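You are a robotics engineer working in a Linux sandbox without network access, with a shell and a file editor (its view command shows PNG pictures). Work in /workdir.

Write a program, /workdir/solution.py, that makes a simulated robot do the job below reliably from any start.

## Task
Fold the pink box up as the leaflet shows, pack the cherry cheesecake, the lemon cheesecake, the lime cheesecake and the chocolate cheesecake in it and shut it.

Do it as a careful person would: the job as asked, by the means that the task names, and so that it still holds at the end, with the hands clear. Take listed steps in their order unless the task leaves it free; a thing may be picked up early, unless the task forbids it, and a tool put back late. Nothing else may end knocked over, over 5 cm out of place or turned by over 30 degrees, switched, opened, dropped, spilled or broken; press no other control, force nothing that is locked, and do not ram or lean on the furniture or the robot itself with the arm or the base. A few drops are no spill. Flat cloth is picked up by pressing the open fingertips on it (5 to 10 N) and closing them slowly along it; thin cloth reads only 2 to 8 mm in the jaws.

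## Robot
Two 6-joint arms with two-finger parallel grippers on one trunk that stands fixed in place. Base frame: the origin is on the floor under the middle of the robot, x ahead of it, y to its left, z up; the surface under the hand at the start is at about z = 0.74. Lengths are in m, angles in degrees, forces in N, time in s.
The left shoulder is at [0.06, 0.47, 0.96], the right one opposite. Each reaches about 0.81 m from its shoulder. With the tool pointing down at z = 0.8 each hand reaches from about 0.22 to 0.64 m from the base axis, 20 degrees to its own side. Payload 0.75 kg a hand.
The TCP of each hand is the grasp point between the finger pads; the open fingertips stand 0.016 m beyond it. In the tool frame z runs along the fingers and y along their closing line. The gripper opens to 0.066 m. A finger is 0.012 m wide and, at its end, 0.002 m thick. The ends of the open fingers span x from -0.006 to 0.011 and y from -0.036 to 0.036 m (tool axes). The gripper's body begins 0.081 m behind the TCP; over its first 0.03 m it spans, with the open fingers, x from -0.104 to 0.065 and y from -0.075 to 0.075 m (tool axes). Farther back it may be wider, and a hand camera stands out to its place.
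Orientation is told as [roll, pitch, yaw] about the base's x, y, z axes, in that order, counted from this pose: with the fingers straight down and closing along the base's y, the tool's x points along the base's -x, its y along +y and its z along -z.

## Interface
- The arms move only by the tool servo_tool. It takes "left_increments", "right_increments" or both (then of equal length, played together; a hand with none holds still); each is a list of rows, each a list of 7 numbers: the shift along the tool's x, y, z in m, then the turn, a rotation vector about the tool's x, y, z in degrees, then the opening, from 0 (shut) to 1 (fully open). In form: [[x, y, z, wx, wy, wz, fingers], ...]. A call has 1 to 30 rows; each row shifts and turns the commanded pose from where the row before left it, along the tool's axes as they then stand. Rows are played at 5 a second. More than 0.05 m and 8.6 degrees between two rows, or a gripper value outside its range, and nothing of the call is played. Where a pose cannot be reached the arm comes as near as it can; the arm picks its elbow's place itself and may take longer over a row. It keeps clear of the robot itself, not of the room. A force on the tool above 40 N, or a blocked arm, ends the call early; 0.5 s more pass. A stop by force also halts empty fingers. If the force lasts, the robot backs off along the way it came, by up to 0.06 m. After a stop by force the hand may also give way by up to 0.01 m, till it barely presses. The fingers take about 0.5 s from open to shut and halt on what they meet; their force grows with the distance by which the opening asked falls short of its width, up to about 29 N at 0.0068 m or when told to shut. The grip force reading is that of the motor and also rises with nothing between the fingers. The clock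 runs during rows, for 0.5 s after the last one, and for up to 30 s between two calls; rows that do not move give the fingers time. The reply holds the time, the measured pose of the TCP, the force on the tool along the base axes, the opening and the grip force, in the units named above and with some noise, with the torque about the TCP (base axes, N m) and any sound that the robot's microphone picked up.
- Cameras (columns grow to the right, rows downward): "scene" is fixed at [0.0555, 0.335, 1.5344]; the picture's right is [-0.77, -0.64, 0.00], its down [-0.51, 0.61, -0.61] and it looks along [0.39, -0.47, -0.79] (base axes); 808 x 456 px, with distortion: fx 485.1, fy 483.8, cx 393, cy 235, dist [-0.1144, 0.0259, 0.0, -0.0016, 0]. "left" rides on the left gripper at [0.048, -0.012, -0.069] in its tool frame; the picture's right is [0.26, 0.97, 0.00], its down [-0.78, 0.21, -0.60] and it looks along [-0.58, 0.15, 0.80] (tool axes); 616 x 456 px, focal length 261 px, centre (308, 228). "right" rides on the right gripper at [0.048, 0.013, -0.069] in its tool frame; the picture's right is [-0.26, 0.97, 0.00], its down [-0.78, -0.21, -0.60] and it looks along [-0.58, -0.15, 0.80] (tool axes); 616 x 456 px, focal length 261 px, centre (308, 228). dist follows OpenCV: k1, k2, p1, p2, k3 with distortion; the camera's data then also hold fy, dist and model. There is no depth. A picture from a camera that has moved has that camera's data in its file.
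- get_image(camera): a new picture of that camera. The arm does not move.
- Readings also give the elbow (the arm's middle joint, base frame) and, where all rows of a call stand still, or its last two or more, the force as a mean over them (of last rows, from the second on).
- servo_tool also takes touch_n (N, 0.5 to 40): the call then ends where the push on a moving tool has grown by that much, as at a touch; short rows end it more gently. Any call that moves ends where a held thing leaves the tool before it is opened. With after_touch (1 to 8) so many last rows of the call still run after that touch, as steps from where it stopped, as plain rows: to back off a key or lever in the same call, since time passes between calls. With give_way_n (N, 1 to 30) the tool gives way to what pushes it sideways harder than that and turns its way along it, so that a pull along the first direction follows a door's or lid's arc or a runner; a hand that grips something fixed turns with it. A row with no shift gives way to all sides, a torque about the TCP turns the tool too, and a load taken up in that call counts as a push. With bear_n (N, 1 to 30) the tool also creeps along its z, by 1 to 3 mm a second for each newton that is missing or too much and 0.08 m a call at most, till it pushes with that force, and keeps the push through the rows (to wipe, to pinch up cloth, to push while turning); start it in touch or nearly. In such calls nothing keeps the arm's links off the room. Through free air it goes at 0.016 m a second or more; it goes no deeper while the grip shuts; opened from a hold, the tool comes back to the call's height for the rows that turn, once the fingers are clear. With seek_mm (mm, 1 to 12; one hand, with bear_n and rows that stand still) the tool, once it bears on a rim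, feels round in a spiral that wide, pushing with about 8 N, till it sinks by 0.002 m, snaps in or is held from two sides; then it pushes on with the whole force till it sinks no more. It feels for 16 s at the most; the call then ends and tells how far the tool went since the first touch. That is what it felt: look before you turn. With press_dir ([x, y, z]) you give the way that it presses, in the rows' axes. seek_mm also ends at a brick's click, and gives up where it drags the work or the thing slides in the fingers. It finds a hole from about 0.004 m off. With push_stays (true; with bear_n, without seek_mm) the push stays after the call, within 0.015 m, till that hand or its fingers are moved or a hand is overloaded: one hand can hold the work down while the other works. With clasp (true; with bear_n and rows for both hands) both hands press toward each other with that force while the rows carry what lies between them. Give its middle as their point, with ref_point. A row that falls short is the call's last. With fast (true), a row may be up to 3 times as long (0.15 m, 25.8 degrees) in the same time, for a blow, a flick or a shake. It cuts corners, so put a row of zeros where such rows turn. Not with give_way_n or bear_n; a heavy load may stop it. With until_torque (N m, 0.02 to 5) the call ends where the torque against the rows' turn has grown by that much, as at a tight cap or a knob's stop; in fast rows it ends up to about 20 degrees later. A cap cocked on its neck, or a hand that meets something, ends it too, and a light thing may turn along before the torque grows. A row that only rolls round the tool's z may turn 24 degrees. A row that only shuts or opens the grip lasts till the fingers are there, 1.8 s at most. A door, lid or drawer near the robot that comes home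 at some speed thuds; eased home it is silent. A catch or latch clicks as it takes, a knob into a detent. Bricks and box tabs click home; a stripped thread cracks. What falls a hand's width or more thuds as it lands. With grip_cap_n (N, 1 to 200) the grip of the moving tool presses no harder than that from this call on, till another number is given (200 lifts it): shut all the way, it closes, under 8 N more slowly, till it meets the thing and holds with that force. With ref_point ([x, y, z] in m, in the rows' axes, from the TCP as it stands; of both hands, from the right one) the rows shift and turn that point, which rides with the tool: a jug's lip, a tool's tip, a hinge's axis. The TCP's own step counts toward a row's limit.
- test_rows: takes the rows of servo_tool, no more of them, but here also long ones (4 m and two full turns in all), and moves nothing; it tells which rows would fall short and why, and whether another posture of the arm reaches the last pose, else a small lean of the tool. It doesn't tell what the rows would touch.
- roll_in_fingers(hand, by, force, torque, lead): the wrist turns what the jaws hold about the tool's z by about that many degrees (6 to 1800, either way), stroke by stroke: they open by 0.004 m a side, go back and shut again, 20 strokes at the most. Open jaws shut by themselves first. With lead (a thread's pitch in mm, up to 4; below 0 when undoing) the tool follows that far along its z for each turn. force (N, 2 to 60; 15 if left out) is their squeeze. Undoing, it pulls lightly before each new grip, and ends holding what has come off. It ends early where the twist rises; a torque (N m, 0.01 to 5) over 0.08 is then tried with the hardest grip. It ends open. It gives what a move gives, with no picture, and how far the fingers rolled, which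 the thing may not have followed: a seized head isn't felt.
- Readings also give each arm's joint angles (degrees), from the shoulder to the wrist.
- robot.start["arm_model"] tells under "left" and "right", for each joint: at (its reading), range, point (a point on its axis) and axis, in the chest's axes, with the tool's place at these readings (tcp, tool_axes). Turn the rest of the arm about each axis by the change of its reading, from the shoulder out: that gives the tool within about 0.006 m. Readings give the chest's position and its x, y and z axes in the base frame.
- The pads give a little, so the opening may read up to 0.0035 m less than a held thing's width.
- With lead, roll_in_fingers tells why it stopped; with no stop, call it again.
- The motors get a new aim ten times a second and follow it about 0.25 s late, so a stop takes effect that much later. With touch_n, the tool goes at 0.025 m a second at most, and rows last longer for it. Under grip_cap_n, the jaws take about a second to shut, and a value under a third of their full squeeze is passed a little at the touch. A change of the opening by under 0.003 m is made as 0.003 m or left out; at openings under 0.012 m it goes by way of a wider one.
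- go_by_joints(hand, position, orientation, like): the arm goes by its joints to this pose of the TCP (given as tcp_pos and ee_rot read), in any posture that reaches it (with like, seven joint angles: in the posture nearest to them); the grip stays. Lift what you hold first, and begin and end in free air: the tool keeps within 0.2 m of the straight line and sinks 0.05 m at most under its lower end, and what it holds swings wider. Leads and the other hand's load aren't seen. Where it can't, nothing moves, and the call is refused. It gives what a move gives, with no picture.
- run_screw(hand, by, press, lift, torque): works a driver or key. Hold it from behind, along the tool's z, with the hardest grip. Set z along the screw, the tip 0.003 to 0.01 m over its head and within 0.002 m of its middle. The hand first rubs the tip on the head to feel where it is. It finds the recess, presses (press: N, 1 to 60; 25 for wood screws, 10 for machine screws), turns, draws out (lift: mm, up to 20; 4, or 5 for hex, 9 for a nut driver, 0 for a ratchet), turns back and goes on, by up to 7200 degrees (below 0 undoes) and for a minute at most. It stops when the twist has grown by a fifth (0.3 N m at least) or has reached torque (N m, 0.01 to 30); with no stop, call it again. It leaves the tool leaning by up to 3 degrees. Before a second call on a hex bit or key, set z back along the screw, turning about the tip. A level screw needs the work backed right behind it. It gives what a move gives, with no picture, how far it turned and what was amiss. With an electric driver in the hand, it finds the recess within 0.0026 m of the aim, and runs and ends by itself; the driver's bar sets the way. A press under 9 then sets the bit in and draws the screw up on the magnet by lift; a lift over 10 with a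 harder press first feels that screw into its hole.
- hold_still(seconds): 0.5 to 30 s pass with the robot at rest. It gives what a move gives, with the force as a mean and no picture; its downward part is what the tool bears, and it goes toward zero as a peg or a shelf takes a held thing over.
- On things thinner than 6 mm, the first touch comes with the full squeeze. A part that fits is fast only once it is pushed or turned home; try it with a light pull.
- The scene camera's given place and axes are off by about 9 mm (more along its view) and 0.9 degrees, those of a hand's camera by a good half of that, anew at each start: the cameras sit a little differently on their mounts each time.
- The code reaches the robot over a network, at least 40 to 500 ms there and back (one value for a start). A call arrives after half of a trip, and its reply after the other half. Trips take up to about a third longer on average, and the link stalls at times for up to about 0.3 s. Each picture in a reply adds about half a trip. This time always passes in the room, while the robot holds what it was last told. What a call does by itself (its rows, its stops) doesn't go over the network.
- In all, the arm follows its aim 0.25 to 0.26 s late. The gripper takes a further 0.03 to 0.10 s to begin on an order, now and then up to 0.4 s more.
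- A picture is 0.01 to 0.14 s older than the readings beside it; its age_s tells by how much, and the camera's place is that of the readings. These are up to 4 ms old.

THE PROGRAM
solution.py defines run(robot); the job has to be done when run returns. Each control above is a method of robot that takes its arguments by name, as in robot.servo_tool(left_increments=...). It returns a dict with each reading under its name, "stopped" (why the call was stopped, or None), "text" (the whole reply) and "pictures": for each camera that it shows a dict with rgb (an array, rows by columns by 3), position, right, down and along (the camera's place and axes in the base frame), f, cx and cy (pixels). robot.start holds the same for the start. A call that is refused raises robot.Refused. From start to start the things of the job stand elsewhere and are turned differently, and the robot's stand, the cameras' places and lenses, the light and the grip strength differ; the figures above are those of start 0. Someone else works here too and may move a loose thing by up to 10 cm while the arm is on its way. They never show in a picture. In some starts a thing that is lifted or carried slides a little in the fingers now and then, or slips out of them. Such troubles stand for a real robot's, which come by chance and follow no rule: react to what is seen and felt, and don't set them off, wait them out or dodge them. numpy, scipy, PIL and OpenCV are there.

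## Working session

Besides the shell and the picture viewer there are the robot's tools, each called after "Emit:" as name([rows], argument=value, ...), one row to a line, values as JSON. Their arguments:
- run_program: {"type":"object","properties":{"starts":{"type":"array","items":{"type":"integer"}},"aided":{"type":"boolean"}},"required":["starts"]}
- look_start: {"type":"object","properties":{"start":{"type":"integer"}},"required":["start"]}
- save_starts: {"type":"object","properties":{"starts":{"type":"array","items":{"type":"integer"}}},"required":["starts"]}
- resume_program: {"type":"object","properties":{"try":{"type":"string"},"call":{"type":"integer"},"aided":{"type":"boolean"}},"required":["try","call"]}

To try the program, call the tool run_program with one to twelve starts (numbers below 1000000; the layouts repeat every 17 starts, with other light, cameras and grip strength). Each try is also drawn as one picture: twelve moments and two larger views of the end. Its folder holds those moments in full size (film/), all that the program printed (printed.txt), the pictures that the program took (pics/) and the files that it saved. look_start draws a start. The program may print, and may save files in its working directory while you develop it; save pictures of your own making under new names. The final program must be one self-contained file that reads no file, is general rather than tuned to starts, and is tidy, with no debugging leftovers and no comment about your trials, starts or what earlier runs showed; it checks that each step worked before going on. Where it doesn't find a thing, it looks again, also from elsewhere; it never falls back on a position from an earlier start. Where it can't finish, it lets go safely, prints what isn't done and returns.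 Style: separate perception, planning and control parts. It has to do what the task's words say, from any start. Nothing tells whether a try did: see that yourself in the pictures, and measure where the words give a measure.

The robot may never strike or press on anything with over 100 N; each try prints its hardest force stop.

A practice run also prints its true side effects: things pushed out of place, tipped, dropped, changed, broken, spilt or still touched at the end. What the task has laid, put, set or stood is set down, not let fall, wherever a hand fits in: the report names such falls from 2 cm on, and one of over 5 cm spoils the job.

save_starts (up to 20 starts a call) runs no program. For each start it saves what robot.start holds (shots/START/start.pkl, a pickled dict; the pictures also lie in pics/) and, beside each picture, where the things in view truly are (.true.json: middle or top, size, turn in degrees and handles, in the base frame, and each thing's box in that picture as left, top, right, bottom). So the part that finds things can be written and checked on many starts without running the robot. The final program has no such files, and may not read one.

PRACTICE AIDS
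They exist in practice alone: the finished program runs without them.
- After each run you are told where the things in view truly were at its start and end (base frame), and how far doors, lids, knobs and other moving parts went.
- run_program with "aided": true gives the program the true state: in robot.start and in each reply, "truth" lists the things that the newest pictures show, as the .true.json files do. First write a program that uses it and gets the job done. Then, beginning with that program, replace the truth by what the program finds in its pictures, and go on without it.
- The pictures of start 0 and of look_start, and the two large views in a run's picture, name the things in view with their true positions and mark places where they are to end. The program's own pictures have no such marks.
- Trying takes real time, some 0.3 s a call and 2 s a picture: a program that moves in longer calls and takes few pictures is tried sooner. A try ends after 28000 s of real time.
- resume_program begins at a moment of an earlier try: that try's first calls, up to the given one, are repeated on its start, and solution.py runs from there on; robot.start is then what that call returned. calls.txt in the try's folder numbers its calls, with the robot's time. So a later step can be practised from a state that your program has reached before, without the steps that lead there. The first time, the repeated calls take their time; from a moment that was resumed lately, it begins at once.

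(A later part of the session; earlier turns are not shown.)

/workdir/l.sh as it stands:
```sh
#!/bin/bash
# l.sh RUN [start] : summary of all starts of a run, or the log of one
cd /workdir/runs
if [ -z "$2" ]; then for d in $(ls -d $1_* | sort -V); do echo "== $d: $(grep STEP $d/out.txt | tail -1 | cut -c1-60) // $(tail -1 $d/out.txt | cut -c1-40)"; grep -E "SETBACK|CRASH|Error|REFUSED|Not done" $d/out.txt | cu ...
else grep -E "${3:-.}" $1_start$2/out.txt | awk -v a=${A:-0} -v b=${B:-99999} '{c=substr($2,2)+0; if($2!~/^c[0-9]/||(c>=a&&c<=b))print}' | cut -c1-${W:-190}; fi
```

Emit:
run_program(starts=[19,22,40,27,32,34,37,29], aided=true)

```text
start 19: the program ran to its end; ended at 1279 s after 475 calls; force stops 0; side effects: none; picture: runs/062_start19/film.png
truly, at the start (base frame, m): pink box middle [0.412, -0.209, 0.741], turned 155.0 degrees; cherry cheesecake middle [0.296, 0.044, 0.762], turned -84.0 degrees; pink box inside top [0.412, -0.21, 0.743], turned 155.0 degrees; lemon cheesecake middle [0.375, 0.053, 0.762], turned -34.0 degrees; lime cheesecake middle [0.455, 0.061, 0.762], turned 16.0 degrees; chocolate cheesecake middle [0.534, 0.069, 0.762], turned 66.0 degrees; cake board middle [0.415, 0.057, 0.745], turned -84.0 degrees; pink box right front ear middle [0.361, -0.069, 0.741], turned to -0.0 degrees (shut 90.0, open 0.0); pink box right side middle [0.316, -0.163, 0.741], turned to -0.0 degrees (shut 90.0, open 0.0); pink box inner wall middle [0.48, -0.065, 0.741], turned to 0.0 degrees (shut 90.0, open 0.0); pink box right back ear middle [0.273, -0.257, 0.741], turned to 0.0 degrees (shut 90.0, open 0.0); pink box wall top middle [0.469, -0.09, 0.741], turned to -0.0 degrees (shut 90.0, open 0.0); pink box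 front wall middle [0.457, -0.115, 0.741], turned to -0.0 degrees (shut 90.0, open 0.0); pink box back wall middle [0.368, -0.303, 0.741], turned to -0.0 degrees (shut 90.0, open 0.0); pink box right lid wing middle [0.238, -0.354, 0.741], turned to 0.0 degrees (shut 90.0, open 0.0); pink box left side middle [0.508, -0.254, 0.741], turned to -0.0 degrees (shut 90.0, open 0.0)
truly, at the end (base frame, m): pink box middle [0.32, -0.096, 0.741], turned -177.0 degrees; cake board middle [0.415, 0.057, 0.745], turned -84.0 degrees; pink box wall top middle [0.316, -0.02, 0.791], turned to 86.5 degrees (shut 90.0, open 0.0); pink box front wall middle [0.316, -0.017, 0.766], turned to 89.5 degrees (shut 90.0, open 0.0); pink box lid flap middle [0.317, -0.028, 0.773], turned to 86.5 degrees (shut 90.0, open 0.0); pink box inner wall middle [0.316, -0.024, 0.767], turned to 94.0 degrees (shut 90.0, open 0.0); pink box back wall middle [0.324, -0.177, 0.766], turned to 87.4 degrees (shut 90.0, open 0.0); pink box lid middle [0.321, -0.104, 0.792], turned to 91.8 degrees (shut 90.0, open 0.0); pink box left side middle [0.402, -0.092, 0.766], turned to 89.1 degrees (shut 90.0, open 0.0); pink box right lid wing middle [0.244, -0.104, 0.773], turned to 92.1 degrees (shut 90.0, open 0.0); pink box right side middle [0.238, -0.101, 0.766], turned to 89.1 degrees (shut 90.0, open 0.0); cheesecloth middle [0.697, 0.095, 0.761], its own corners [[0.671, 0.082, 0.742], [0.653, 0.19, 0.765], [0.717, 0.118, 0.806], [0.768, -0.026, 0.741]], 23% lying open; box leaflet middle [0.775, -0.284, 0.873], turned -83.0 degrees
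truly, parts that move: pink box right front ear turns from 90 (shut) to 0 (open) degrees: -0 at the start, -2.8 to 150.3 on the way, 89.6 at the end; pink box right side turns from 90 (shut) to 0 (open) degrees: -0 at the start, -0 to 135.8 on the way, 89.1 at the end; pink box inner wall turns from 90 (shut) to 0 (open) degrees: 0 at the start, 0 to 126.9 on the way, 94 at the end; pink box right back ear turns from 90 (shut) to 0 (open) degrees: 0 at the start, -2.8 to 154.6 on the way, 89.4 at the end; pink box wall top turns from 90 (shut) to 0 (open) degrees: -0 at the start, -2.2 to 86.5 on the way, 86.5 at the end; pink box front wall turns from 90 (shut) to 0 (open) degrees: -0 at the start, -3.1 to 90.6 on the way, 89.5 at the end; pink box back wall turns from 90 (shut) to 0 (open) degrees: -0 at the start, -1.6 to 90.5 on the way, 87.4 at the end; pink box right lid wing turns from 90 (shut) to 0 (open) degrees: 0 at the start, 0 to 154.5 on the way, 92.1 at the end

start 22: the program ran to its end; ended at 1244 s after 514 calls; force stops 1, the hardest at 43 N; side effects: none; picture: runs/062_start22/film.png
truly, at the start (base frame, m): pink box middle [0.499, -0.268, 0.742], turned -176.0 degrees; cherry cheesecake middle [0.295, 0.059, 0.762], turned -99.0 degrees; pink box inside top [0.5, -0.27, 0.743], turned -176.0 degrees; lemon cheesecake middle [0.374, 0.046, 0.762], turned -49.0 degrees; lime cheesecake middle [0.453, 0.034, 0.762], turned 1.0 degrees; chocolate cheesecake middle [0.532, 0.021, 0.762], turned 51.0 degrees; cake board middle [0.413, 0.04, 0.745], turned -99.0 degrees; pink box right front ear middle [0.386, -0.172, 0.742], turned to -0.0 degrees (shut 90.0, open 0.0); pink box right side middle [0.394, -0.276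, 0.742], turned to -0.0 degrees (shut 90.0, open 0.0); pink box front wall middle [0.492, -0.165, 0.742], turned to -0.0 degrees (shut 90.0, open 0.0); pink box wall top middle [0.489, -0.137, 0.741], turned to 0.0 degrees (shut 90.0, open 0.0); pink box inner wall middle [0.487, -0.109, 0.741], turned to 0.0 degrees (shut 90.0, open 0.0); pink box right back ear middle [0.402, -0.379, 0.741], turned to 0.0 degrees (shut 90.0, open 0.0); pink box back wall middle [0.507, -0.372, 0.742], turned to 0.0 degrees (shut 90.0, open 0.0); pink box left front ear middle [0.597, -0.156, 0.742], turned to -0.0 degrees (shut 90.0, open 0.0); pink box left side middle [0.605, -0.26, 0.742], turned to -0.0 degrees (shut 90.0, open 0.0)
truly, at the end (base frame, m): cake board middle [0.413, 0.04, 0.745], turned -99.0 degrees; pink box wall top middle [0.309, -0.027, 0.791], turned to 87.3 degrees (shut 90.0, open 0.0); pink box front wall middle [0.309, -0.023, 0.766], turned to 89.5 degrees (shut 90.0, open 0.0); pink box inner wall middle [0.309, -0.03, 0.767], turned to 93.2 degrees (shut 90.0, open 0.0); pink box lid flap middle [0.309, -0.035, 0.772], turned to 86.2 degrees (shut 90.0, open 0.0); pink box back wall middle [0.317, -0.183, 0.766], turned to 87.4 degrees (shut 90.0, open 0.0); pink box lid middle [0.313, -0.11, 0.791], turned to 92.1 degrees (shut 90.0, open 0.0); pink box left side middle [0.395, -0.098, 0.766], turned to 89.2 degrees (shut 90.0, open 0.0); pink box right side middle [0.231, -0.107, 0.766], turned to 89.2 degrees (shut 90.0, open 0.0); box leaflet middle [0.742, -0.254, 0.873], turned -95.0 degrees; cheesecloth middle [0.697, 0.095, 0.761], its own corners [[0.671, 0.082, 0.742], [0.653, 0.19, 0.765], [0.717, 0.118, 0.806], [0.768, -0.026, 0.741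]], 23% lying open
truly, parts that move: pink box right front ear turns from 90 (shut) to 0 (open) degrees: -0 at the start, -4.8 to 148.7 on the way, 89.6 at the end; pink box right side turns from 90 (shut) to 0 (open) degrees: -0 at the start, -0 to 136.9 on the way, 89.2 at the end; pink box front wall turns from 90 (shut) to 0 (open) degrees: -0 at the start, -1.3 to 90.6 on the way, 89.5 at the end; pink box wall top turns from 90 (shut) to 0 (open) degrees: 0 at the start, -0.3 to 87.3 on the way, 87.3 at the end; pink box inner wall turns from 90 (shut) to 0 (open) degrees: 0 at the start, -0.1 to 137.5 on the way, 93.2 at the end; pink box right back ear turns from 90 (shut) to 0 (open) degrees: 0 at the start, -4.8 to 153.8 on the way, 89.4 at the end; pink box back wall turns from 90 (shut) to 0 (open) degrees: 0 at the start, -3.1 to 90.5 on the way, 87.4 at the end; pink box left front ear turns from 90 (shut) to 0 (open) degrees: -0 at the start, -1.4 to 148.1 on the way, 89.6 at the end

start 40: the program ran to its end; ended at 1117 s after 443 calls; force stops 0; side effects: none; picture: runs/062_start40/film.png
truly, at the start (base frame, m): pink box middle [0.414, -0.237, 0.741], turned 155.0 degrees; cherry cheesecake middle [0.317, 0.056, 0.762], turned -78.0 degrees; pink box inside top [0.413, -0.238, 0.743], turned 155.0 degrees; lemon cheesecake middle [0.395, 0.073, 0.762], turned -28.0 degrees; lime cheesecake middle [0.473, 0.09, 0.762], turned 22.0 degrees; chocolate cheesecake middle [0.551, 0.107, 0.762], turned 72.0 degrees; cake board middle [0.434, 0.082, 0.745], turned -78.0 degrees; pink box right front ear middle [0.362, -0.097, 0.741], turned to -0.0 degrees (shut 90.0, open 0.0); pink box right side middle [0.318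, -0.192, 0.741], turned to -0.0 degrees (shut 90.0, open 0.0); pink box inner wall middle [0.481, -0.092, 0.741], turned to 0.0 degrees (shut 90.0, open 0.0); pink box right back ear middle [0.275, -0.286, 0.741], turned to 0.0 degrees (shut 90.0, open 0.0); pink box wall top middle [0.469, -0.117, 0.741], turned to -0.0 degrees (shut 90.0, open 0.0); pink box front wall middle [0.457, -0.142, 0.741], turned to -0.0 degrees (shut 90.0, open 0.0); pink box back wall middle [0.37, -0.331, 0.741], turned to -0.0 degrees (shut 90.0, open 0.0); pink box right lid wing middle [0.241, -0.383, 0.741], turned to 0.0 degrees (shut 90.0, open 0.0); pink box left side middle [0.51, -0.281, 0.741], turned to -0.0 degrees (shut 90.0, open 0.0)
truly, at the end (base frame, m): pink box middle [0.306, -0.093, 0.741], turned -176.0 degrees; cake board middle [0.434, 0.082, 0.745], turned -78.0 degrees; pink box wall top middle [0.301, -0.018, 0.791], turned to 87.5 degrees (shut 90.0, open 0.0); pink box front wall middle [0.301, -0.014, 0.766], turned to 89.5 degrees (shut 90.0, open 0.0); pink box inner wall middle [0.301, -0.021, 0.767], turned to 92.8 degrees (shut 90.0, open 0.0); pink box lid flap middle [0.301, -0.025, 0.771], turned to 87.0 degrees (shut 90.0, open 0.0); pink box back wall middle [0.312, -0.173, 0.766], turned to 88.2 degrees (shut 90.0, open 0.0); pink box left side middle [0.388, -0.088, 0.766], turned to 89.2 degrees (shut 90.0, open 0.0); pink box lid middle [0.307, -0.1, 0.791], turned to 91.6 degrees (shut 90.0, open 0.0); box leaflet middle [0.714, -0.302, 0.873], turned -94.0 degrees; pink box right side middle [0.225, -0.099, 0.766], turned to 89.2 degrees (shut 90.0, open 0.0); cheesecloth middle [0.697, 0.145, 0.761], its own corners [[0.671, 0.132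, 0.742], [0.653, 0.24, 0.765], [0.717, 0.168, 0.806], [0.768, 0.024, 0.741]], 23% lying open
truly, parts that move: pink box right front ear turns from 90 (shut) to 0 (open) degrees: -0 at the start, -4.9 to 151.2 on the way, 89.6 at the end; pink box right side turns from 90 (shut) to 0 (open) degrees: -0 at the start, -0 to 136.9 on the way, 89.2 at the end; pink box inner wall turns from 90 (shut) to 0 (open) degrees: 0 at the start, -0.1 to 133.2 on the way, 92.8 at the end; pink box right back ear turns from 90 (shut) to 0 (open) degrees: 0 at the start, -4.9 to 155.5 on the way, 89.5 at the end; pink box wall top turns from 90 (shut) to 0 (open) degrees: -0 at the start, -0.3 to 87.7 on the way, 87.5 at the end; pink box front wall turns from 90 (shut) to 0 (open) degrees: -0 at the start, -0.9 to 90.6 on the way, 89.5 at the end; pink box back wall turns from 90 (shut) to 0 (open) degrees: -0 at the start, -1.6 to 90.5 on the way, 88.2 at the end; pink box right lid wing turns from 90 (shut) to 0 (open) degrees: 0 at the start, 0 to 154.8 on the way, 92.4 at the end

start 27: the program ran to its end; ended at 1403 s after 519 calls; force stops 0; side effects: none; picture: runs/062_start27/film.png
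truly, at the start (base frame, m): pink box middle [0.397, -0.239, 0.741], turned 168.0 degrees; cherry cheesecake middle [0.517, 0.116, 0.762], turned 114.0 degrees; pink box inside top [0.397, -0.241, 0.743], turned 168.0 degrees; lemon cheesecake middle [0.443, 0.084, 0.762], turned 164.0 degrees; lime cheesecake middle [0.37, 0.051, 0.762], turned -146.0 degrees; chocolate cheesecake middle [0.297, 0.019, 0.762], turned -96.0 degrees; pink box right side middle [0.293, -0.217, 0.741], turned to -0.0 degrees (shut 90.0, open 0.0); pink box front wall middle [0.419, -0.138, 0.741], turned to -0.0 degrees (shut 90.0, open 0.0); pink box right front ear middle [0.315, -0.114, 0.741], turned to -0.0 degrees (shut 90.0, open 0.0); cake board middle [0.407, 0.068, 0.745], turned 114.0 degrees; pink box wall top middle [0.425, -0.11, 0.741], turned to -0.0 degrees (shut 90.0, open 0.0); pink box back wall middle [0.375, -0.341, 0.741], turned to -0.0 degrees (shut 90.0, open 0.0); pink box right back ear middle [0.272, -0.318, 0.741], turned to 0.0 degrees (shut 90.0, open 0.0); pink box left side middle [0.501, -0.261, 0.741], turned to -0.0 degrees (shut 90.0, open 0.0); pink box inner wall middle [0.43, -0.083, 0.741], turned to 0.0 degrees (shut 90.0, open 0.0); pink box left front ear middle [0.523, -0.159, 0.741], turned to -0.0 degrees (shut 90.0, open 0.0)
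truly, at the end (base frame, m): cake board middle [0.407, 0.069, 0.745], turned 113.0 degrees; pink box wall top middle [0.308, -0.04, 0.791], turned to 87.7 degrees (shut 90.0, open 0.0); pink box back wall middle [0.338, -0.193, 0.766], turned to 87.4 degrees (shut 90.0, open 0.0); pink box front wall middle [0.307, -0.037, 0.766], turned to 89.5 degrees (shut 90.0, open 0.0); pink box lid flap middle [0.31, -0.048, 0.773], turned to 86.5 degrees (shut 90.0, open 0.0); pink box inner wall middle [0.309, -0.043, 0.767], turned to 92.8 degrees (shut 90.0, open 0.0); pink box lid middle [0.324, -0.122, 0.792], turned to 91.7 degrees (shut 90.0, open 0.0); pink box left side middle [0.403, -0.099, 0.766], turned to 89.1 degrees (shut 90.0, open 0.0); pink box right lid wing middle [0.249, -0.133, 0.773], turned to 92.9 degrees (shut 90.0, open 0.0); box leaflet middle [0.707, -0.361, 0.873], turned -81.0 degrees; pink box right side middle [0.242, -0.13, 0.766], turned to 89.1 degrees (shut 90.0, open 0.0); cheesecloth middle [0.697, 0.095, 0.761], its own corners [[0.671, 0.082, 0.742], [0.653, 0.19, 0.765], [0.717, 0.118, 0.806], [0.768, -0.026, 0.741]], 23% lying open
truly, parts that move: pink box right side turns from 90 (shut) to 0 (open) degrees: -0 at the start, -0 to 137.3 on the way, 89.1 at the end; pink box front wall turns from 90 (shut) to 0 (open) degrees: -0 at the start, -1 to 90.6 on the way, 89.5 at the end; pink box right front ear turns from 90 (shut) to 0 (open) degrees: -0 at the start, -5.8 to 152.1 on the way, 89.6 at the end; pink box wall top turns from 90 (shut) to 0 (open) degrees: -0 at the start, -0.3 to 88.6 on the way, 87.7 at the end; pink box back wall turns from 90 (shut) to 0 (open) degrees: -0 at the start, -1.6 to 90.5 on the way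, 87.4 at the end; pink box right back ear turns from 90 (shut) to 0 (open) degrees: 0 at the start, -5.8 to 153.7 on the way, 89.4 at the end; pink box left side turns from 90 (shut) to 0 (open) degrees: -0 at the start, -0 to 137 on the way, 89.1 at the end; pink box inner wall turns from 90 (shut) to 0 (open) degrees: 0 at the start, -0.5 to 108.8 on the way, 92.8 at the end

start 32: the program ran to its end; ended at 1053 s after 453 calls; force stops 0; side effects: none; picture: runs/062_start32/film.png
truly, at the start (base frame, m): pink box middle [0.42, -0.208, 0.741], turned -155.0 degrees; cherry cheesecake middle [0.296, 0.058, 0.762], turned -85.0 degrees; pink box inside top [0.421, -0.21, 0.743], turned -155.0 degrees; lemon cheesecake middle [0.376, 0.065, 0.762], turned -35.0 degrees; lime cheesecake middle [0.456, 0.071, 0.762], turned 15.0 degrees; chocolate cheesecake middle [0.536, 0.078, 0.762], turned 65.0 degrees; cake board middle [0.416, 0.068, 0.745], turned -85.0 degrees; pink box inner wall middle [0.353, -0.064, 0.741], turned to 0.0 degrees (shut 90.0, open 0.0); pink box wall top middle [0.365, -0.089, 0.741], turned to -0.0 degrees (shut 90.0, open 0.0); pink box left front ear middle [0.472, -0.068, 0.741], turned to -0.0 degrees (shut 90.0, open 0.0); pink box front wall middle [0.376, -0.114, 0.741], turned to -0.0 degrees (shut 90.0, open 0.0); pink box right front ear middle [0.28, -0.158, 0.741], turned to -0.0 degrees (shut 90.0, open 0.0); pink box right side middle [0.324, -0.253, 0.741], turned to -0.0 degrees (shut 90.0, open 0.0); pink box left side middle [0.516, -0.163, 0.741], turned to -0.0 degrees (shut 90.0, open 0.0); pink box right back ear middle [0.368, -0.346, 0.741], turned to 0.0 degrees (shut 90.0,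 open 0.0); pink box back wall middle [0.464, -0.302, 0.741], turned to -0.0 degrees (shut 90.0, open 0.0)
truly, at the end (base frame, m): cake board middle [0.416, 0.068, 0.745], turned -85.0 degrees; pink box wall top middle [0.324, -0.016, 0.791], turned to 85.8 degrees (shut 90.0, open 0.0); pink box front wall middle [0.324, -0.013, 0.766], turned to 89.5 degrees (shut 90.0, open 0.0); pink box lid flap middle [0.325, -0.024, 0.773], turned to 86.5 degrees (shut 90.0, open 0.0); pink box inner wall middle [0.325, -0.019, 0.767], turned to 94.6 degrees (shut 90.0, open 0.0); pink box back wall middle [0.335, -0.172, 0.766], turned to 87.4 degrees (shut 90.0, open 0.0); pink box lid middle [0.33, -0.099, 0.792], turned to 91.7 degrees (shut 90.0, open 0.0); pink box left side middle [0.411, -0.087, 0.766], turned to 89.1 degrees (shut 90.0, open 0.0); pink box right lid wing middle [0.254, -0.101, 0.773], turned to 92.9 degrees (shut 90.0, open 0.0); pink box right side middle [0.248, -0.097, 0.766], turned to 89.1 degrees (shut 90.0, open 0.0); cheesecloth middle [0.697, 0.195, 0.761], its own corners [[0.671, 0.182, 0.742], [0.653, 0.29, 0.765], [0.716, 0.219, 0.806], [0.768, 0.074, 0.741]], 23% lying open; box leaflet middle [0.734, -0.156, 0.873], turned -91.0 degrees
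truly, parts that move: pink box inner wall turns from 90 (shut) to 0 (open) degrees: 0 at the start, 0 to 125.2 on the way, 94.6 at the end; pink box wall top turns from 90 (shut) to 0 (open) degrees: -0 at the start, -0.3 to 85.8 on the way, 85.8 at the end; pink box left front ear turns from 90 (shut) to 0 (open) degrees: -0 at the start, -1.2 to 147.7 on the way, 89.6 at the end; pink box front wall turns from 90 (shut) to 0 (open) degrees: -0 at the start, -1.1 to 90.5 on the way, 89.5 at the end; pink box right front ear turns from 90 (shut) to 0 (open) degrees: -0 at the start, -3.5 to 149.7 on the way, 89.6 at the end; pink box right side turns from 90 (shut) to 0 (open) degrees: -0 at the start, -0 to 136.2 on the way, 89.1 at the end; pink box left side turns from 90 (shut) to 0 (open) degrees: -0 at the start, -0 to 130.9 on the way, 89.1 at the end; pink box right back ear turns from 90 (shut) to 0 (open) degrees: 0 at the start, -3.4 to 153.1 on the way, 89.4 at the end

start 34: the program ran to its end; ended at 1114 s after 425 calls; force stops 0; side effects: none; picture: runs/062_start34/film.png
truly, at the start (base frame, m): pink box middle [0.458, -0.188, 0.741], turned 162.0 degrees; cherry cheesecake middle [0.305, 0.167, 0.762], turned -110.0 degrees; pink box inside top [0.457, -0.19, 0.743], turned 162.0 degrees; lemon cheesecake middle [0.381, 0.14, 0.762], turned -60.0 degrees; lime cheesecake middle [0.456, 0.114, 0.762], turned -10.0 degrees; chocolate cheesecake middle [0.532, 0.087, 0.762], turned 40.0 degrees; pink box right side middle [0.357, -0.155, 0.741], turned to -0.0 degrees (shut 90.0, open 0.0); pink box right back ear middle [0.325, -0.253, 0.741], turned to 0.0 degrees (shut 90.0, open 0.0); pink box right front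 ear middle [0.39, -0.055, 0.741], turned to -0.0 degrees (shut 90.0, open 0.0); pink box back wall middle [0.425, -0.287, 0.741], turned to -0.0 degrees (shut 90.0, open 0.0); pink box front wall middle [0.491, -0.09, 0.741], turned to -0.0 degrees (shut 90.0, open 0.0); pink box right lid wing middle [0.302, -0.353, 0.741], turned to 0.0 degrees (shut 90.0, open 0.0); pink box wall top middle [0.499, -0.063, 0.741], turned to -0.0 degrees (shut 90.0, open 0.0); pink box inner wall middle [0.508, -0.037, 0.741], turned to 0.0 degrees (shut 90.0, open 0.0); cake board middle [0.418, 0.127, 0.745], turned -110.0 degrees; pink box lid middle [0.394, -0.38, 0.741], turned to 0.0 degrees (shut 90.0, open 0.0)
truly, at the end (base frame, m): cake board middle [0.418, 0.127, 0.745], turned -110.0 degrees; pink box wall top middle [0.321, -0.004, 0.791], turned to 87.4 degrees (shut 90.0, open 0.0); pink box front wall middle [0.321, -0.001, 0.766], turned to 89.5 degrees (shut 90.0, open 0.0); pink box lid flap middle [0.322, -0.012, 0.773], turned to 86.5 degrees (shut 90.0, open 0.0); pink box inner wall middle [0.321, -0.008, 0.767], turned to 93.1 degrees (shut 90.0, open 0.0); pink box back wall middle [0.334, -0.16, 0.766], turned to 87.4 degrees (shut 90.0, open 0.0); pink box lid middle [0.328, -0.087, 0.792], turned to 91.7 degrees (shut 90.0, open 0.0); pink box left side middle [0.409, -0.073, 0.766], turned to 89.1 degrees (shut 90.0, open 0.0); pink box right back ear middle [0.28, -0.16, 0.766], turned to 89.4 degrees (shut 90.0, open 0.0); pink box right side middle [0.246, -0.087, 0.766], turned to 89.1 degrees (shut 90.0, open 0.0); box leaflet middle [0.701, -0.257, 0.873], turned -95.0 degrees; cheesecloth middle [0.697, 0.195, 0.761], its own corners [[0.671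, 0.182, 0.742], [0.653, 0.29, 0.765], [0.717, 0.218, 0.806], [0.768, 0.074, 0.741]], 23% lying open
truly, parts that move: pink box right side turns from 90 (shut) to 0 (open) degrees: -0 at the start, -0 to 137.3 on the way, 89.1 at the end; pink box right back ear turns from 90 (shut) to 0 (open) degrees: 0 at the start, -5.6 to 153.8 on the way, 89.4 at the end; pink box right front ear turns from 90 (shut) to 0 (open) degrees: -0 at the start, -5.7 to 150.3 on the way, 89.6 at the end; pink box back wall turns from 90 (shut) to 0 (open) degrees: -0 at the start, -1.2 to 90.5 on the way, 87.4 at the end; pink box front wall turns from 90 (shut) to 0 (open) degrees: -0 at the start, -1.2 to 90.5 on the way, 89.5 at the end; pink box right lid wing turns from 90 (shut) to 0 (open) degrees: 0 at the start, 0 to 154.7 on the way, 92.1 at the end; pink box wall top turns from 90 (shut) to 0 (open) degrees: -0 at the start, -0.3 to 97.9 on the way, 87.4 at the end; pink box inner wall turns from 90 (shut) to 0 (open) degrees: 0 at the start, -0.1 to 108.8 on the way, 93.1 at the end

start 37: the program ran to its end; ended at 977 s after 418 calls; force stops 0; side effects: none; picture: runs/062_start37/film.png
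truly, at the start (base frame, m): pink box middle [0.396, -0.093, 0.741], turned -165.0 degrees; cherry cheesecake middle [0.547, 0.124, 0.762], turned 76.0 degrees; pink box inside top [0.396, -0.094, 0.743], turned -165.0 degrees; lemon cheesecake middle [0.469, 0.143, 0.762], turned 126.0 degrees; lime cheesecake middle [0.391, 0.162, 0.762], turned 176.0 degrees; chocolate cheesecake middle [0.314, 0.181, 0.762], turned -134.0 degrees; pink box right side middle [0.293, -0.12, 0.741], turned to -0.0 degrees (shut 90.0, open 0.0); pink box front wall middle [0.369, 0.008, 0.741], turned to -0.0 degrees (shut 90.0, open 0.0); pink box right front ear middle [0.266, -0.018, 0.741], turned to -0.0 degrees (shut 90.0, open 0.0); pink box right back ear middle [0.32, -0.22, 0.741], turned to 0.0 degrees (shut 90.0, open 0.0); pink box back wall middle [0.422, -0.193, 0.741], turned to -0.0 degrees (shut 90.0, open 0.0); pink box wall top middle [0.362, 0.035, 0.741], turned to -0.0 degrees (shut 90.0, open 0.0); pink box left side middle [0.498, -0.065, 0.741], turned to -0.0 degrees (shut 90.0, open 0.0); pink box inner wall middle [0.354, 0.061, 0.741], turned to 0.0 degrees (shut 90.0, open 0.0); pink box left front ear middle [0.471, 0.036, 0.741], turned to -0.0 degrees (shut 90.0, open 0.0); pink box left back ear middle [0.525, -0.165, 0.741], turned to 0.0 degrees (shut 90.0, open 0.0)
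truly, at the end (base frame, m): cake board middle [0.43, 0.152, 0.745], turned 76.0 degrees; pink box wall top middle [0.331, 0.0, 0.791], turned to 86.7 degrees (shut 90.0, open 0.0); pink box front wall middle [0.331, 0.003, 0.766], turned to 89.5 degrees (shut 90.0, open 0.0); pink box lid flap middle [0.331, -0.008, 0.773], turned to 86.5 degrees (shut 90.0, open 0.0); pink box inner wall middle [0.331, -0.004, 0.767], turned to 93.8 degrees (shut 90.0, open 0.0); pink box back wall middle [0.338, -0.156, 0.766], turned to 87.4 degrees (shut 90.0, open 0.0); pink box lid middle [0.335, -0.084, 0.792], turned to 91.7 degrees (shut 90.0, open 0.0); pink box left side middle [0.416, -0.073, 0.766], turned to 89.2 degrees (shut 90.0, open 0.0); pink box right lid wing middle [0.258, -0.084, 0.773], turned to 91.9 degrees (shut 90.0, open 0.0); pink box right side middle [0.253, -0.08, 0.766], turned to 89.1 degrees (shut 90.0, open 0.0); cheesecloth middle [0.697, 0.195, 0.761], its own corners [[0.671, 0.182, 0.742], [0.653, 0.29, 0.765], [0.716, 0.219, 0.806], [0.768, 0.074, 0.741]], 23% lying open; box leaflet middle [0.751, -0.185, 0.873], turned -82.0 degrees
truly, parts that move: pink box right side turns from 90 (shut) to 0 (open) degrees: -0 at the start, -0 to 139.7 on the way, 89.1 at the end; pink box front wall turns from 90 (shut) to 0 (open) degrees: -0 at the start, -1.4 to 90.6 on the way, 89.5 at the end; pink box right front ear turns from 90 (shut) to 0 (open) degrees: -0 at the start, -10.8 to 149.1 on the way, 89.6 at the end; pink box right back ear turns from 90 (shut) to 0 (open) degrees: 0 at the start, -10.7 to 153.4 on the way, 89.4 at the end; pink box back wall turns from 90 (shut) to 0 (open) degrees: -0 at the start, -1.7 to 90.5 on the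 way, 87.4 at the end; pink box wall top turns from 90 (shut) to 0 (open) degrees: -0 at the start, -0.3 to 86.7 on the way, 86.7 at the end; pink box left side turns from 90 (shut) to 0 (open) degrees: -0 at the start, -0 to 134.2 on the way, 89.2 at the end; pink box inner wall turns from 90 (shut) to 0 (open) degrees: 0 at the start, 0 to 136.5 on the way, 93.8 at the end

start 29: the program ran to its end; ended at 844 s after 303 calls; force stops 0; side effects: none; picture: runs/062_start29/film.png
truly, at the start (base frame, m): pink box middle [0.522, -0.201, 0.741], turned 168.0 degrees; cherry cheesecake middle [0.381, 0.143, 0.762], turned -97.0 degrees; pink box inside top [0.521, -0.203, 0.743], turned 168.0 degrees; lemon cheesecake middle [0.46, 0.134, 0.762], turned -47.0 degrees; lime cheesecake middle [0.54, 0.125, 0.762], turned 3.0 degrees; chocolate cheesecake middle [0.619, 0.116, 0.762], turned 53.0 degrees; cake board middle [0.5, 0.13, 0.745], turned -97.0 degrees; pink box right side middle [0.418, -0.18, 0.741], turned to -0.0 degrees (shut 90.0, open 0.0); pink box right front ear middle [0.439, -0.077, 0.741], turned to -0.0 degrees (shut 90.0, open 0.0); pink box inner wall middle [0.554, -0.045, 0.741], turned to 0.0 degrees (shut 90.0, open 0.0); pink box right back ear middle [0.397, -0.281, 0.741], turned to 0.0 degrees (shut 90.0, open 0.0); pink box wall top middle [0.548, -0.072, 0.741], turned to -0.0 degrees (shut 90.0, open 0.0); pink box front wall middle [0.543, -0.1, 0.741], turned to -0.0 degrees (shut 90.0, open 0.0); pink box right lid wing middle [0.387, -0.383, 0.741], turned to 0.0 degrees (shut 90.0, open 0.0); pink box back wall middle [0.501, -0.303, 0.741], turned to -0.0 degrees (shut 90.0, open 0.0)
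truly, at the end (base frame, m): pink box middle [0.328, -0.088, 0.741], turned -165.0 degrees; cherry cheesecake middle [0.381, 0.143, 0.762], turned -97.0 degrees; pink box inside top [0.328, -0.09, 0.743], turned -165.0 degrees; lemon cheesecake middle [0.46, 0.134, 0.762], turned -47.0 degrees; lime cheesecake middle [0.54, 0.125, 0.762], turned 3.0 degrees; chocolate cheesecake middle [0.619, 0.116, 0.762], turned 53.0 degrees; pink box lid flap middle [0.389, -0.321, 0.886], turned to -7.4 degrees (shut 90.0, open 0.0); pink box lid middle [0.371, -0.255, 0.822], turned to 8.1 degrees (shut 90.0, open 0.0); pink box right lid wing middle [0.295, -0.263, 0.838], turned to 93.3 degrees (shut 90.0, open 0.0); pink box left lid wing middle [0.465, -0.233, 0.824], turned to 0.1 degrees (shut 90.0, open 0.0); cake board middle [0.5, 0.13, 0.745], turned -97.0 degrees; pink box wall top middle [0.309, -0.015, 0.791], turned to 74.6 degrees (shut 90.0, open 0.0); pink box front wall middle [0.308, -0.012, 0.766], turned to 89.7 degrees (shut 90.0, open 0.0); pink box inner wall middle [0.31, -0.018, 0.768], turned to 104.2 degrees (shut 90.0, open 0.0); pink box right front ear middle [0.258, -0.028, 0.767], turned to 89.6 degrees (shut 90.0, open 0.0); pink box back wall middle [0.353, -0.184, 0.756], turned to 36.1 degrees (shut 90.0, open 0.0)
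truly, parts that move: pink box right side turns from 90 (shut) to 0 (open) degrees: -0 at the start, -0 to 136.5 on the way, 88.8 at the end; pink box right front ear turns from 90 (shut) to 0 (open) degrees: -0 at the start, -4.1 to 150.7 on the way, 89.6 at the end; pink box inner wall turns from 90 (shut) to 0 (open) degrees: 0 at the start, 0 to 134.5 on the way, 104.2 at the end; pink box right back ear turns from 90 (shut) to 0 (open) degrees: 0 at the start, -4 to 154.4 on the way, 90 at the end; pink box wall top turns from 90 (shut) to 0 (open) degrees: -0 at the start, -0.3 to 80.5 on the way, 74.6 at the end; pink box front wall turns from 90 (shut) to 0 (open) degrees: -0 at the start, -0.4 to 90.6 on the way, 89.7 at the end; pink box right lid wing turns from 90 (shut) to 0 (open) degrees: 0 at the start, 0 to 156.2 on the way, 93.3 at the end; pink box back wall turns from 90 (shut) to 0 (open) degrees: -0 at the start, -2.3 to 36.3 on the way, 36.1 at the end
```

```bash
cd /workdir; W=260 ./l.sh 062
```

```text
== 062_start19: 1162 c439 STEP shut the box 10:28:12 cpu 102 // 1279 c475 END 10:33:03 cpu 107
== 062_start22: 1132 c476 STEP shut the box 10:26:43 cpu 113 // 1244 c514 END 10:30:54 cpu 118
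 189 c81 SETBACK raise the two sides : stopped in row 1 (right hand): the force on the tool passed its limit at 43 N (the readings are from after the stop); the commanded pose is now the measured one @ raise_sides:2236 crease_up:2225 pinch:2166 lift_edge:2181 
 606 c250 SETBACK raise the front wall : the box is not as it was last seen @ raise_front:2277 crease_up:2225 pinch:2157 glance:1949
== 062_start27: 1281 c481 STEP shut the box 10:31:10 cpu 137 // 1402 c519 END 10:35:54 cpu 145
1046 c376 SETBACK fold the wings and the flap : the box is not as it was last seen @ fold_wings:2406 twist:2242 aim:1956 glance:1949
== 062_start29:  736 c267 STEP fold the wings and the flap 10:12:00 cpu 51 //  844 c303 END 10:15:45 cpu 61
 828 c300 SETBACK fold the wings and the flap : the box is not as it was last seen @ fold_wings:2406 twist:2242 aim:1956 glance:1949
 828 c300 SETBACK in recover: the right hand cannot reach [ 0.53 -0.35  0.91] @ recover:2056 let_go:2051 move:1823 path:1787 joints:1394
 828 c300 SETBACK in recover: the right hand cannot reach [ 0.53 -0.35  0.91] @ recover:2056 let_go:2051 move:1823 path:1787 joints:1394
 828 c300 SETBACK in recover: the right hand cannot reach [ 0.53 -0.35  0.91] @ recover:2056 let_go:2051 move:1823 path:1787 joints:1394
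 828 c300 SETBACK in recover: the right hand cannot reach [ 0.53 -0.35  0.91] @ recover:2056 let_go:2051 move:1823 path:1787 joints:1394
 828 c300 SETBACK in recover: the right hand cannot reach [ 0.53 -0.35  0.91] @ recover:2056 let_go:2051 move:1823 path:1787 joints:1394
 828 c300 SETBACK in recover: the right hand cannot reach [ 0.53 -0.35  0.91] @ recover:2056 let_go:2051 move:1823 path:1787 joints:1394
 828 c300 SETBACK in recover: the right hand cannot reach [ 0.53 -0.35  0.91] @ recover:2056 let_go:2051 move:1823 path:1787 joints:1394
 844 c303 PRINT Not done: fold the wings and the flap; pack the cherry cheesecake; pack the lemon cheesecake; pack the lime cheesecake; pack the chocolate cheesecake; shut the box
== 062_start32:  944 c415 STEP shut the box 10:21:53 cpu 80 // 1053 c453 END 10:26:03 cpu 86
== 062_start34: 1002 c390 STEP shut the box 10:23:29 cpu 79 // 1114 c425 END 10:27:42 cpu 85
== 062_start37:  875 c383 STEP shut the box 10:18:11 cpu 69 //  977 c418 END 10:22:01 cpu 75
== 062_start40: 1006 c406 STEP shut the box 10:23:43 cpu 75 // 1117 c443 END 10:27:59 cpu 80
```

```bash
cd /workdir; cat src/parts/p5_job.py | head -400
```

```text
# ==================================================================================================
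# The job: each step looks, acts and checks; after a setback it is taken up again from what is seen
# ==================================================================================================

class Job:
    """The steps of the leaflet, the packing and the shutting."""

    TRIES = 8

    def __init__(self, robot):
        self.rig = Rig(robot)
        self.world, self.planner = self.rig.world, self.rig.planner
        self.uncalibrated = set(HANDS)
        self.pins = {}                       # hand -> the key with which it presses the card down
        self.doubts = {}                     # fold -> its range, while its angle is unconfirmed
        self.locked = False
        self.spots = list(SPOTS)             # those that are still free
        self.tried = Counter()               # how often each cake has been reached for
        self.taken_from = None               # the key at which the cake in the hand was taken

    def steps(self):
        step = functools.partial
        return [('find the box and the cakes', self.survey),
                ('raise the two sides', self.raise_sides),
                ('fold the four ears', self.fold_ears),
                ('raise the front wall', self.raise_front),
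                ('roll the inner wall over the ears', self.roll_front),
                ('raise the back wall', self.raise_back),
                ('fold the wings and the flap', self.fold_wings),
                *[(f'pack the {flavour} cheesecake', step(self.pack, flavour)) for flavour in FLAVOURS],
                ('shut the box', self.shut)]

    def run(self):
        steps = self.steps()
        for number, (title, action) in enumerate(steps):
            if not self.persist(title, action):
                self.withdraw()
                print('Not done:', '; '.join(title for title, _ in steps[number:]))
                return
        self.withdraw()
        print('The box is folded, packed and shut.')

    def persist(self, title, action):
        for attempt in range(self.TRIES):
            try:
                if attempt:
                    self.recover()
                action()
                return True
            except Setback as setback:
                print(f'{title}: {setback}')
        return False

    # ---- Looking ---------------------------------------------------------------------------------

    def look(self, camera):
        picture = self.rig.look(camera)
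        if camera in self.uncalibrated and self.rig.gap(camera) > OPEN - 12 \
                and self.world.fit_mount(picture):
            self.uncalibrated.discard(camera)
        return picture

    def glance(self, hand):
        """Check the box from close by just before acting; returns the picture."""
        before, picture = self.world.place, self.look(hand)
        self.world.nudge(1, 0.3)
        if not self.world.follow([picture]):
            raise Setback('the box is not as it was last seen')
        if norm(self.world.place[:2] - before[:2]) > 0.025:
            raise Setback('the box has moved')
        return picture

    def aim(self, hand):
        """The box frame after a glance."""
        self.glance(hand)
        return self.world.box

    def inspect(self, hand, view):
        """Find the box's place and its doubtful folds from a viewpoint, or else from others."""
        self.go_to_view(hand, view)
        if not self.world.follow([self.look(hand)], self.doubts, anywhere=True):
            self.search_box()
        self.doubts = {}

    def go_to_view(self, hand, view):
        """Go to a viewpoint in the box frame, or as near to it as the arm reaches."""
        key = view.on(self.world.box)
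        back = unit((self.rig.arms[hand].kinematics.shoulder - key.tip) * [1, 1, 0])
        options = [key.shifted(*back * distance) for distance in range(0, 200, 25)]
        self.rig.travel(hand, options[self.planner.choose(hand, [[k] for k in options], np.eye(4))[0]])

    def search_box(self):
        self.release()
        for left, right in zip(TABLE_VIEWS['left'], TABLE_VIEWS['right']):
            self.rig.travel('right', right)
            self.rig.travel('left', left)
            pictures = [self.look(camera) for camera in ('right', 'left', 'scene')]
            if self.world.follow(pictures, self.doubts, anywhere=True):
                self.rig.travel('left', LEFT_PARK)
                return
        raise Setback('the box is not to be seen')

    def survey(self):
        rig, world = self.rig, self.world
        for left, right in zip(TABLE_VIEWS['left'], TABLE_VIEWS['right']):
            rig.jump('right', right)
            rig.jump('left', left)
            scene = self.look('scene')
            if world.find_blank([self.look('right'), scene]):
                break
        else:
            raise Setback('the flat box is not to be seen')
        self.inspect('right', ABOVE_BASE)
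        picture = self.look('left')
        world.align(picture)
        world.board = find_board([(p, world.camera(p)[0]) for p in (picture, scene)])
        self.search_cakes(FLAVOURS)
        rig.travel('left', LEFT_PARK)

    def search_cakes(self, wanted):
        """Look the table over, and the box once it is a tray, until these cakes have been seen."""
        world, best = self.world, {}
        views = TABLE_VIEWS['left'] + [ABOVE_TRAY.on(world.box)] * self.locked
        for view in views[:1] + views[:0:-1]:
            self.go_to_view('left', view.on(inverse(world.box)))
            picture = self.look('left')
            world.follow([picture])
            camera = world.camera(picture)[0]
            packed = [apply(world.box, top) for top in world.packed.values()]
            for height in (BOARD_SIZE[2] + CAKE_HEIGHT, CAKE_HEIGHT):
                for sighting in find_cakes(picture, camera, TABLE + height * MM):
                    flavour = flavour_of(sighting.tint)
                    if flavour in wanted and sighting.score > best.get(flavour, 0) \
                            and all(norm(sighting.top - top) > 0.025 for top in packed):
                        best[flavour] = sighting.score
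                        world.cakes[flavour] = fit_rim(picture, camera, sighting.top)[0]
            if len(best) == len(wanted):
                return
        raise Setback('no cheesecake seen of ' + ', '.join(set(wanted) - set(best)))

    # ---- Holding the box down, letting go and moving it ------------------------------------------

    def pin(self, hand, options, force):
        """Press the card on the table with a hand's fingertips, unless it already does so."""
        if any(self.pins.get(hand) is option for option in options):
            return
        self.release(hand)
        key = self.planner.pick(hand, options)
        self.rig.travel(hand, key.raised(65).jaws(OPEN), self.world.box)
        box = self.aim(hand)
        self.rig.approach(hand, key.raised(9), box)
        self.pins[hand] = key
        self.rig.move(box, step=4, **{hand: [key.pressing(4), key.pressing(force)]})

    def release(self, *hands):
        """Take these hands, or both, off the card that they press."""
        for hand in hands or HANDS:
            if self.pins.pop(hand, None):
                goal = self.rig.goal[hand]
                self.rig.move(step=15, **{hand: [goal, goal.raised(85)]})

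    def let_go(self):
        """Open the working hand and draw it back, then take the other one off the card."""
        if self.world.held is not None:
            self.put_back()
        for hand in HANDS:
            goal = self.rig.goal[hand]
            if hand not in self.pins and goal.tip[2] < TABLE + 0.14:
                wider = goal.jaws(min(OPEN, self.rig.gap(hand) + 16), rows=3)
                self.rig.move(step=12, grip=Rig.FULL_GRIP, **{hand: [wider, goal.backed(60)]})
        self.release()
        self.world.nudge(8, 3)

    def recover(self):
        self.let_go()
        if self.world.cakes:
            self.rig.travel('left', LEFT_PARK)
            self.inspect('right', ABOVE_LID if self.locked else ABOVE_BASE)

    def withdraw(self):
        """Leave the hands empty and clear of everything."""
        for action in (self.let_go, lambda: self.rig.travel('left', LEFT_PARK),
                       lambda: self.rig.travel('right', TABLE_VIEWS['right'][0])):
            try:
                action()
            except Setback as setback:
                print(f'withdraw: {setback}')

    def bring_box(self, name, *later):
        """See to it that the box lies where a stage can be done, and later ones too if possible."""
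        for _ in range(3):
            if self.planner.suits(name):
                return
            holds = [CREASES[side].astride(self.world.angle(side)) for side in ('side_r', 'side_l')
                     if self.world.angle(side) > 60]
            places = self.planner.places_near(name, turning=bool(holds))
            place, slack = self.planner.station((name, *later), places)
            if later and slack < 0.002:
                place, slack = self.planner.station([name], places)
            if place is None:
                raise Setback('there is no room to move the box within reach')
            if norm((place - self.world.place) * [1, 1, 0.15]) < 0.008:
                return
            self.release()
            holds = [key for key in holds if self.planner.can_slide('right', key, place)]
            if self.locked:
                self.slide_by_front(place)
            elif holds:
                self.slide_by_side(place, holds[0])
            else:
                self.drag(place)

    def way_to(self, place):
        """Box frames from where the box lies to a place."""
        count = int(norm((place - self.world.place) * [1, 1, 0.2]) / 0.01) + 2
        return [on_table(p) for p in np.linspace(self.world.place, place, count)[1:]]

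    def drag(self, place):
        """Draw the flat blank along under two fingertips."""
        self.pin('right', BASE_PINS['right'], 9)
        key = self.pins['right'].pressing(9)
        pull = 4 * unit(np.r_[place[:2] - self.world.place[:2], 0])
        keys = [key.on(box) for box in self.way_to(np.r_[place[:2], self.world.place[2]])]
        self.rig.move(right=[replace(k, force=k.force + pull) for k in keys])
        self.world.nudge(15, 6, np.r_[place[:2], self.world.place[2]])
        self.release()
        self.inspect('right', ABOVE_BASE)

    def slide_by_side(self, place, key):
        rig, world = self.rig, self.world
        rig.travel('left', LEFT_PARK)
        rig.travel('right', key.backed(50), world.box)
        rig.approach('right', key, self.aim('right'))
        rig.grasp('right', 'the card', (0.8, 6))
        way = self.way_to(place)
        rig.move(right=[key.jaws(0).on(box) for box in way])
        world.nudge(8, 3, place)
        rig.move(way[-1], step=15, right=[key.jaws(40, rows=3), key.backed(60)])
        self.inspect('right', ABOVE_BASE)

    def grip_front(self, grip):
        """Take the finished front wall between the left fingers."""
        rig = self.rig
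        key = self.planner.pick('left', [on_wall(22, 36, tilt) for tilt in (6, 10, 14)])
        self.inspect('left', BEFORE_FRONT)
        rig.travel('left', key.raised(55), self.world.box)
        rig.approach('left', key, self.aim('left'))
        rig.grasp('left', 'the front wall', (6, 16), grip, rest=3)
        return key

    def slide_by_front(self, place):
        key = self.grip_front(8)
        way = self.way_to(place)
        self.rig.move(left=[key.jaws(0).on(box) for box in way])
        self.world.nudge(6, 2, place)
        self.rig.move(way[-1], step=15, grip=Rig.FULL_GRIP, left=[key.jaws(36, rows=3), key.raised(70)])
        self.inspect('left', BEFORE_FRONT)

    # ---- Folding ---------------------------------------------------------------------------------

    def stand(self, crease, inset, roll):
        """Set the standing finger on the card; returns the box frame as the finger felt it."""
        rig, box, key = self.rig, self.world.box, crease.key(inset, roll, OPEN)
        rig.approach('right', key.raised(7), box, tolerance=1)
        rig.move(box, step=3, right=[key.raised(1), key.pressing(5)])
        box = pose(position=np.clip(rig.error('right'), -0.004, 0.004)) @ box
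        rig.rebase('right', key.on(box))
        return box

    def pinch(self, crease, target):
        """Pinch a panel's edge once, and fold it as far towards a target as the hold allows."""
        rig, world, name = self.rig, self.world, crease.hinges[0]
        fold = max(0, world.angle(*crease.hinges))
        above = crease.key(*crease.start(fold), OPEN).raised(crease.length * sind(fold) + 25)
        rig.travel('right', above, world.box)
        self.glance('right')
        fold = max(0, world.angle(*crease.hinges))
        inset, roll = crease.start(fold)
        box = self.stand(crease, inset, roll)
        self.doubts[name] = 0, 110
        world.nudge(8, 2)
        world.loosen(1 + fold / 10, *[ear for ear in EARS if ear.endswith(name[-2:])])
        try:
            if fold - roll < 22:
                self.lift_edge(crease, inset, crease.lifting(inset, fold, roll), box)
            else:
                stages = crease.bending(inset, fold, roll, target)
                self.bend_panel(crease, inset, stages, box, 30 if stages[-1][0] == target else 1)
        except Slipped:
            world.loosen(15, name)
        finally:
            self.unpinch(crease, inset, box)

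    def lift_edge(self, crease, inset, stages, box):
        """Squeeze a low panel's edge lightly and take it up by rolling the hand."""
        rig, rest, press = self.rig, crease.rest(stages[-1][0]), crease.LIFTING_PRESS
        self.world.expect(8, **{crease.hinges[0]: rest})
        keys = [crease.touching(inset, stage, press, 3).jaws(0) for stage in stages]
        rig.move(right=rig.goal['right'].pressing(press))
        rig.move(box, rest=3, grip=11 if stages[0][0] < crease.FLAT else 8, right=keys[0].jaws(0, 4))
        if rig.gap('right') < crease.width(inset, *stages[0]) - 12:
            raise Setback("the finger missed the card's edge")
        rig.arms['right'].holding = True
        rig.move(box, rest=4, right=keys[1:])
        rig.arms['right'].holding = False
        rig.move(box, right=[crease.touching(inset, stage, 16, 2).jaws(0)
                             for stage in stages[::-2] if stage[0] > rest])

    def bend_panel(self, crease, inset, stages, box, held):
        """Close the jaws over a panel, hold it there for so many seconds and ease it back."""
        rig, rest, press = self.rig, crease.rest(stages[-1][0], held), crease.BENDING_PRESS
        self.world.expect(8, **{crease.hinges[0]: rest})
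        keys = [replace(rig.goal['right'].on(inverse(box)).pressing(press), rows=3)]
        for fold, roll in stages:
            key, over = crease.touching(inset, (fold, roll), press, 2), fold - roll - 85
            keys.append(key.jaws(key.width - np.clip(1 + over / 10, 1, 1.5)))
        rig.move(box, turn=4, grip=Rig.FULL_GRIP, right=keys)
        rig.wait(held)

        # The jaws answer a row sooner than the arm, so they are told a row later.
        back = [crease.touching(inset, stage, 7) for stage in stages[::-1]
                if stage[0] > rest or stage is stages[-1]]
        rig.move(box, right=[key.jaws(last.width) for last, key in zip(back, back[1:])] + back[-1:])

    def unpinch(self, crease, inset, box):
        """Open the jaws about the standing finger and lift them off the panel."""
        rig, rest = self.rig, self.world.angle(crease.hinges[0])
        roll = np.degrees(np.arcsin(rig.goal['right'].pose[:3, 2] @ box[:3, :3] @ crease.outward))
        upright = max(0, min(roll, rest - 60))
        width = min(OPEN, max(rig.arms['right'].opening, rig.gap('right')) + 4)
        wider = min(OPEN, max(width, crease.width(inset, rest, upright) + 12))
        loose, clear = crease.key(inset, roll, width), crease.key(inset, upright, wider)
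        rig.move(box, step=15, grip=Rig.FULL_GRIP, right=[
            replace(loose.pressing(6), rows=2), loose.raised(4), replace(clear.raised(9), rows=3),
            clear.raised(65)])

    def crease_up(self, name, stages, view, target, enough, least):
        """Pinch a panel until it stays at an angle that is enough, or at last at the least one."""
        crease = CREASES[name]
        for pinches in range(8):
            if self.world.angle(*crease.hinges) > (enough if pinches < 5 else least):
                return
            self.bring_box(*stages)
            self.pinch(crease, target)
            self.inspect('right', view)
        raise Setback('the panel does not stay up')

    def raise_sides(self):
        """Raise the far side first, unless the box has to be turned for it by the near one."""
        planner, names = self.planner, ['side_l', 'side_r']
        if self.world.angle('side_l') < 5 and not planner.suits('side_l') and planner.station(
                ['side_l'], planner.places_near('side_l', turning=False), 0.002)[1] < 0.002:
            names.reverse()
        for name in names:
            self.crease_up(name, [name], ABOVE_BASE, 143, 81, 76)

    def twist(self, name):
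        """Grip a panel by its faces, fold it over and ease it back to where it rests."""
        rig, world, twist = self.rig, self.world, TWISTS[name]
        rig.travel('right', twist.key(world.folds).backed(45).jaws(26), world.box)
        box = self.aim('right')
        folds, rest = world.folds, rest_angle(twist.target, twist.held)
        rig.approach('right', twist.key(folds), box)
        self.doubts[name] = -20, 120
        world.nudge(4, 2)
        rig.grasp('right', 'the card', (0.8, 6))
        world.loosen(30, name)
        rig.move(box, rest=4, right=twist.sweep(folds, world.angle(name)))
        if rig.gap('right') < 0.8:
            raise Setback('the card slipped from the fingers')
        world.expect(4, **{name: rest})
        if twist.held:
            rig.wait(twist.held)
        back = twist.sweep(folds, rest)[-2::-1]
        rig.move(box, step=12, right=back + [back[-1].jaws(20, rows=3), back[-1].backed(45)])

    def fold_ears(self):
        def open_ears():
            return [ear for ear in EARS if self.world.angle(ear) < TWISTS[ear].least]

        for ear in open_ears():
            self.bring_box('ears', 'front', 'roll')
            self.pin('left', FRONT_PINS[ear[-2:]], 14)
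            self.twist(ear)
            self.world.loosen(2, 'side' + ear[-2:])
        self.release()
        self.rig.travel('left', LEFT_PARK)
        self.inspect('right', ABOVE_BASE)
        if open_ears():
            raise Setback('an ear has sprung back')

    def raise_front(self):
        rig, world = self.rig, self.world
        if world.angle('front') > 25:
            return
        self.crease_up('inner', ('front', 'roll'), ABOVE_FRONT, 60, 16, 14)
        self.bring_box('front', 'roll')
        self.pin('right', BASE_PINS['right'], 19)
```

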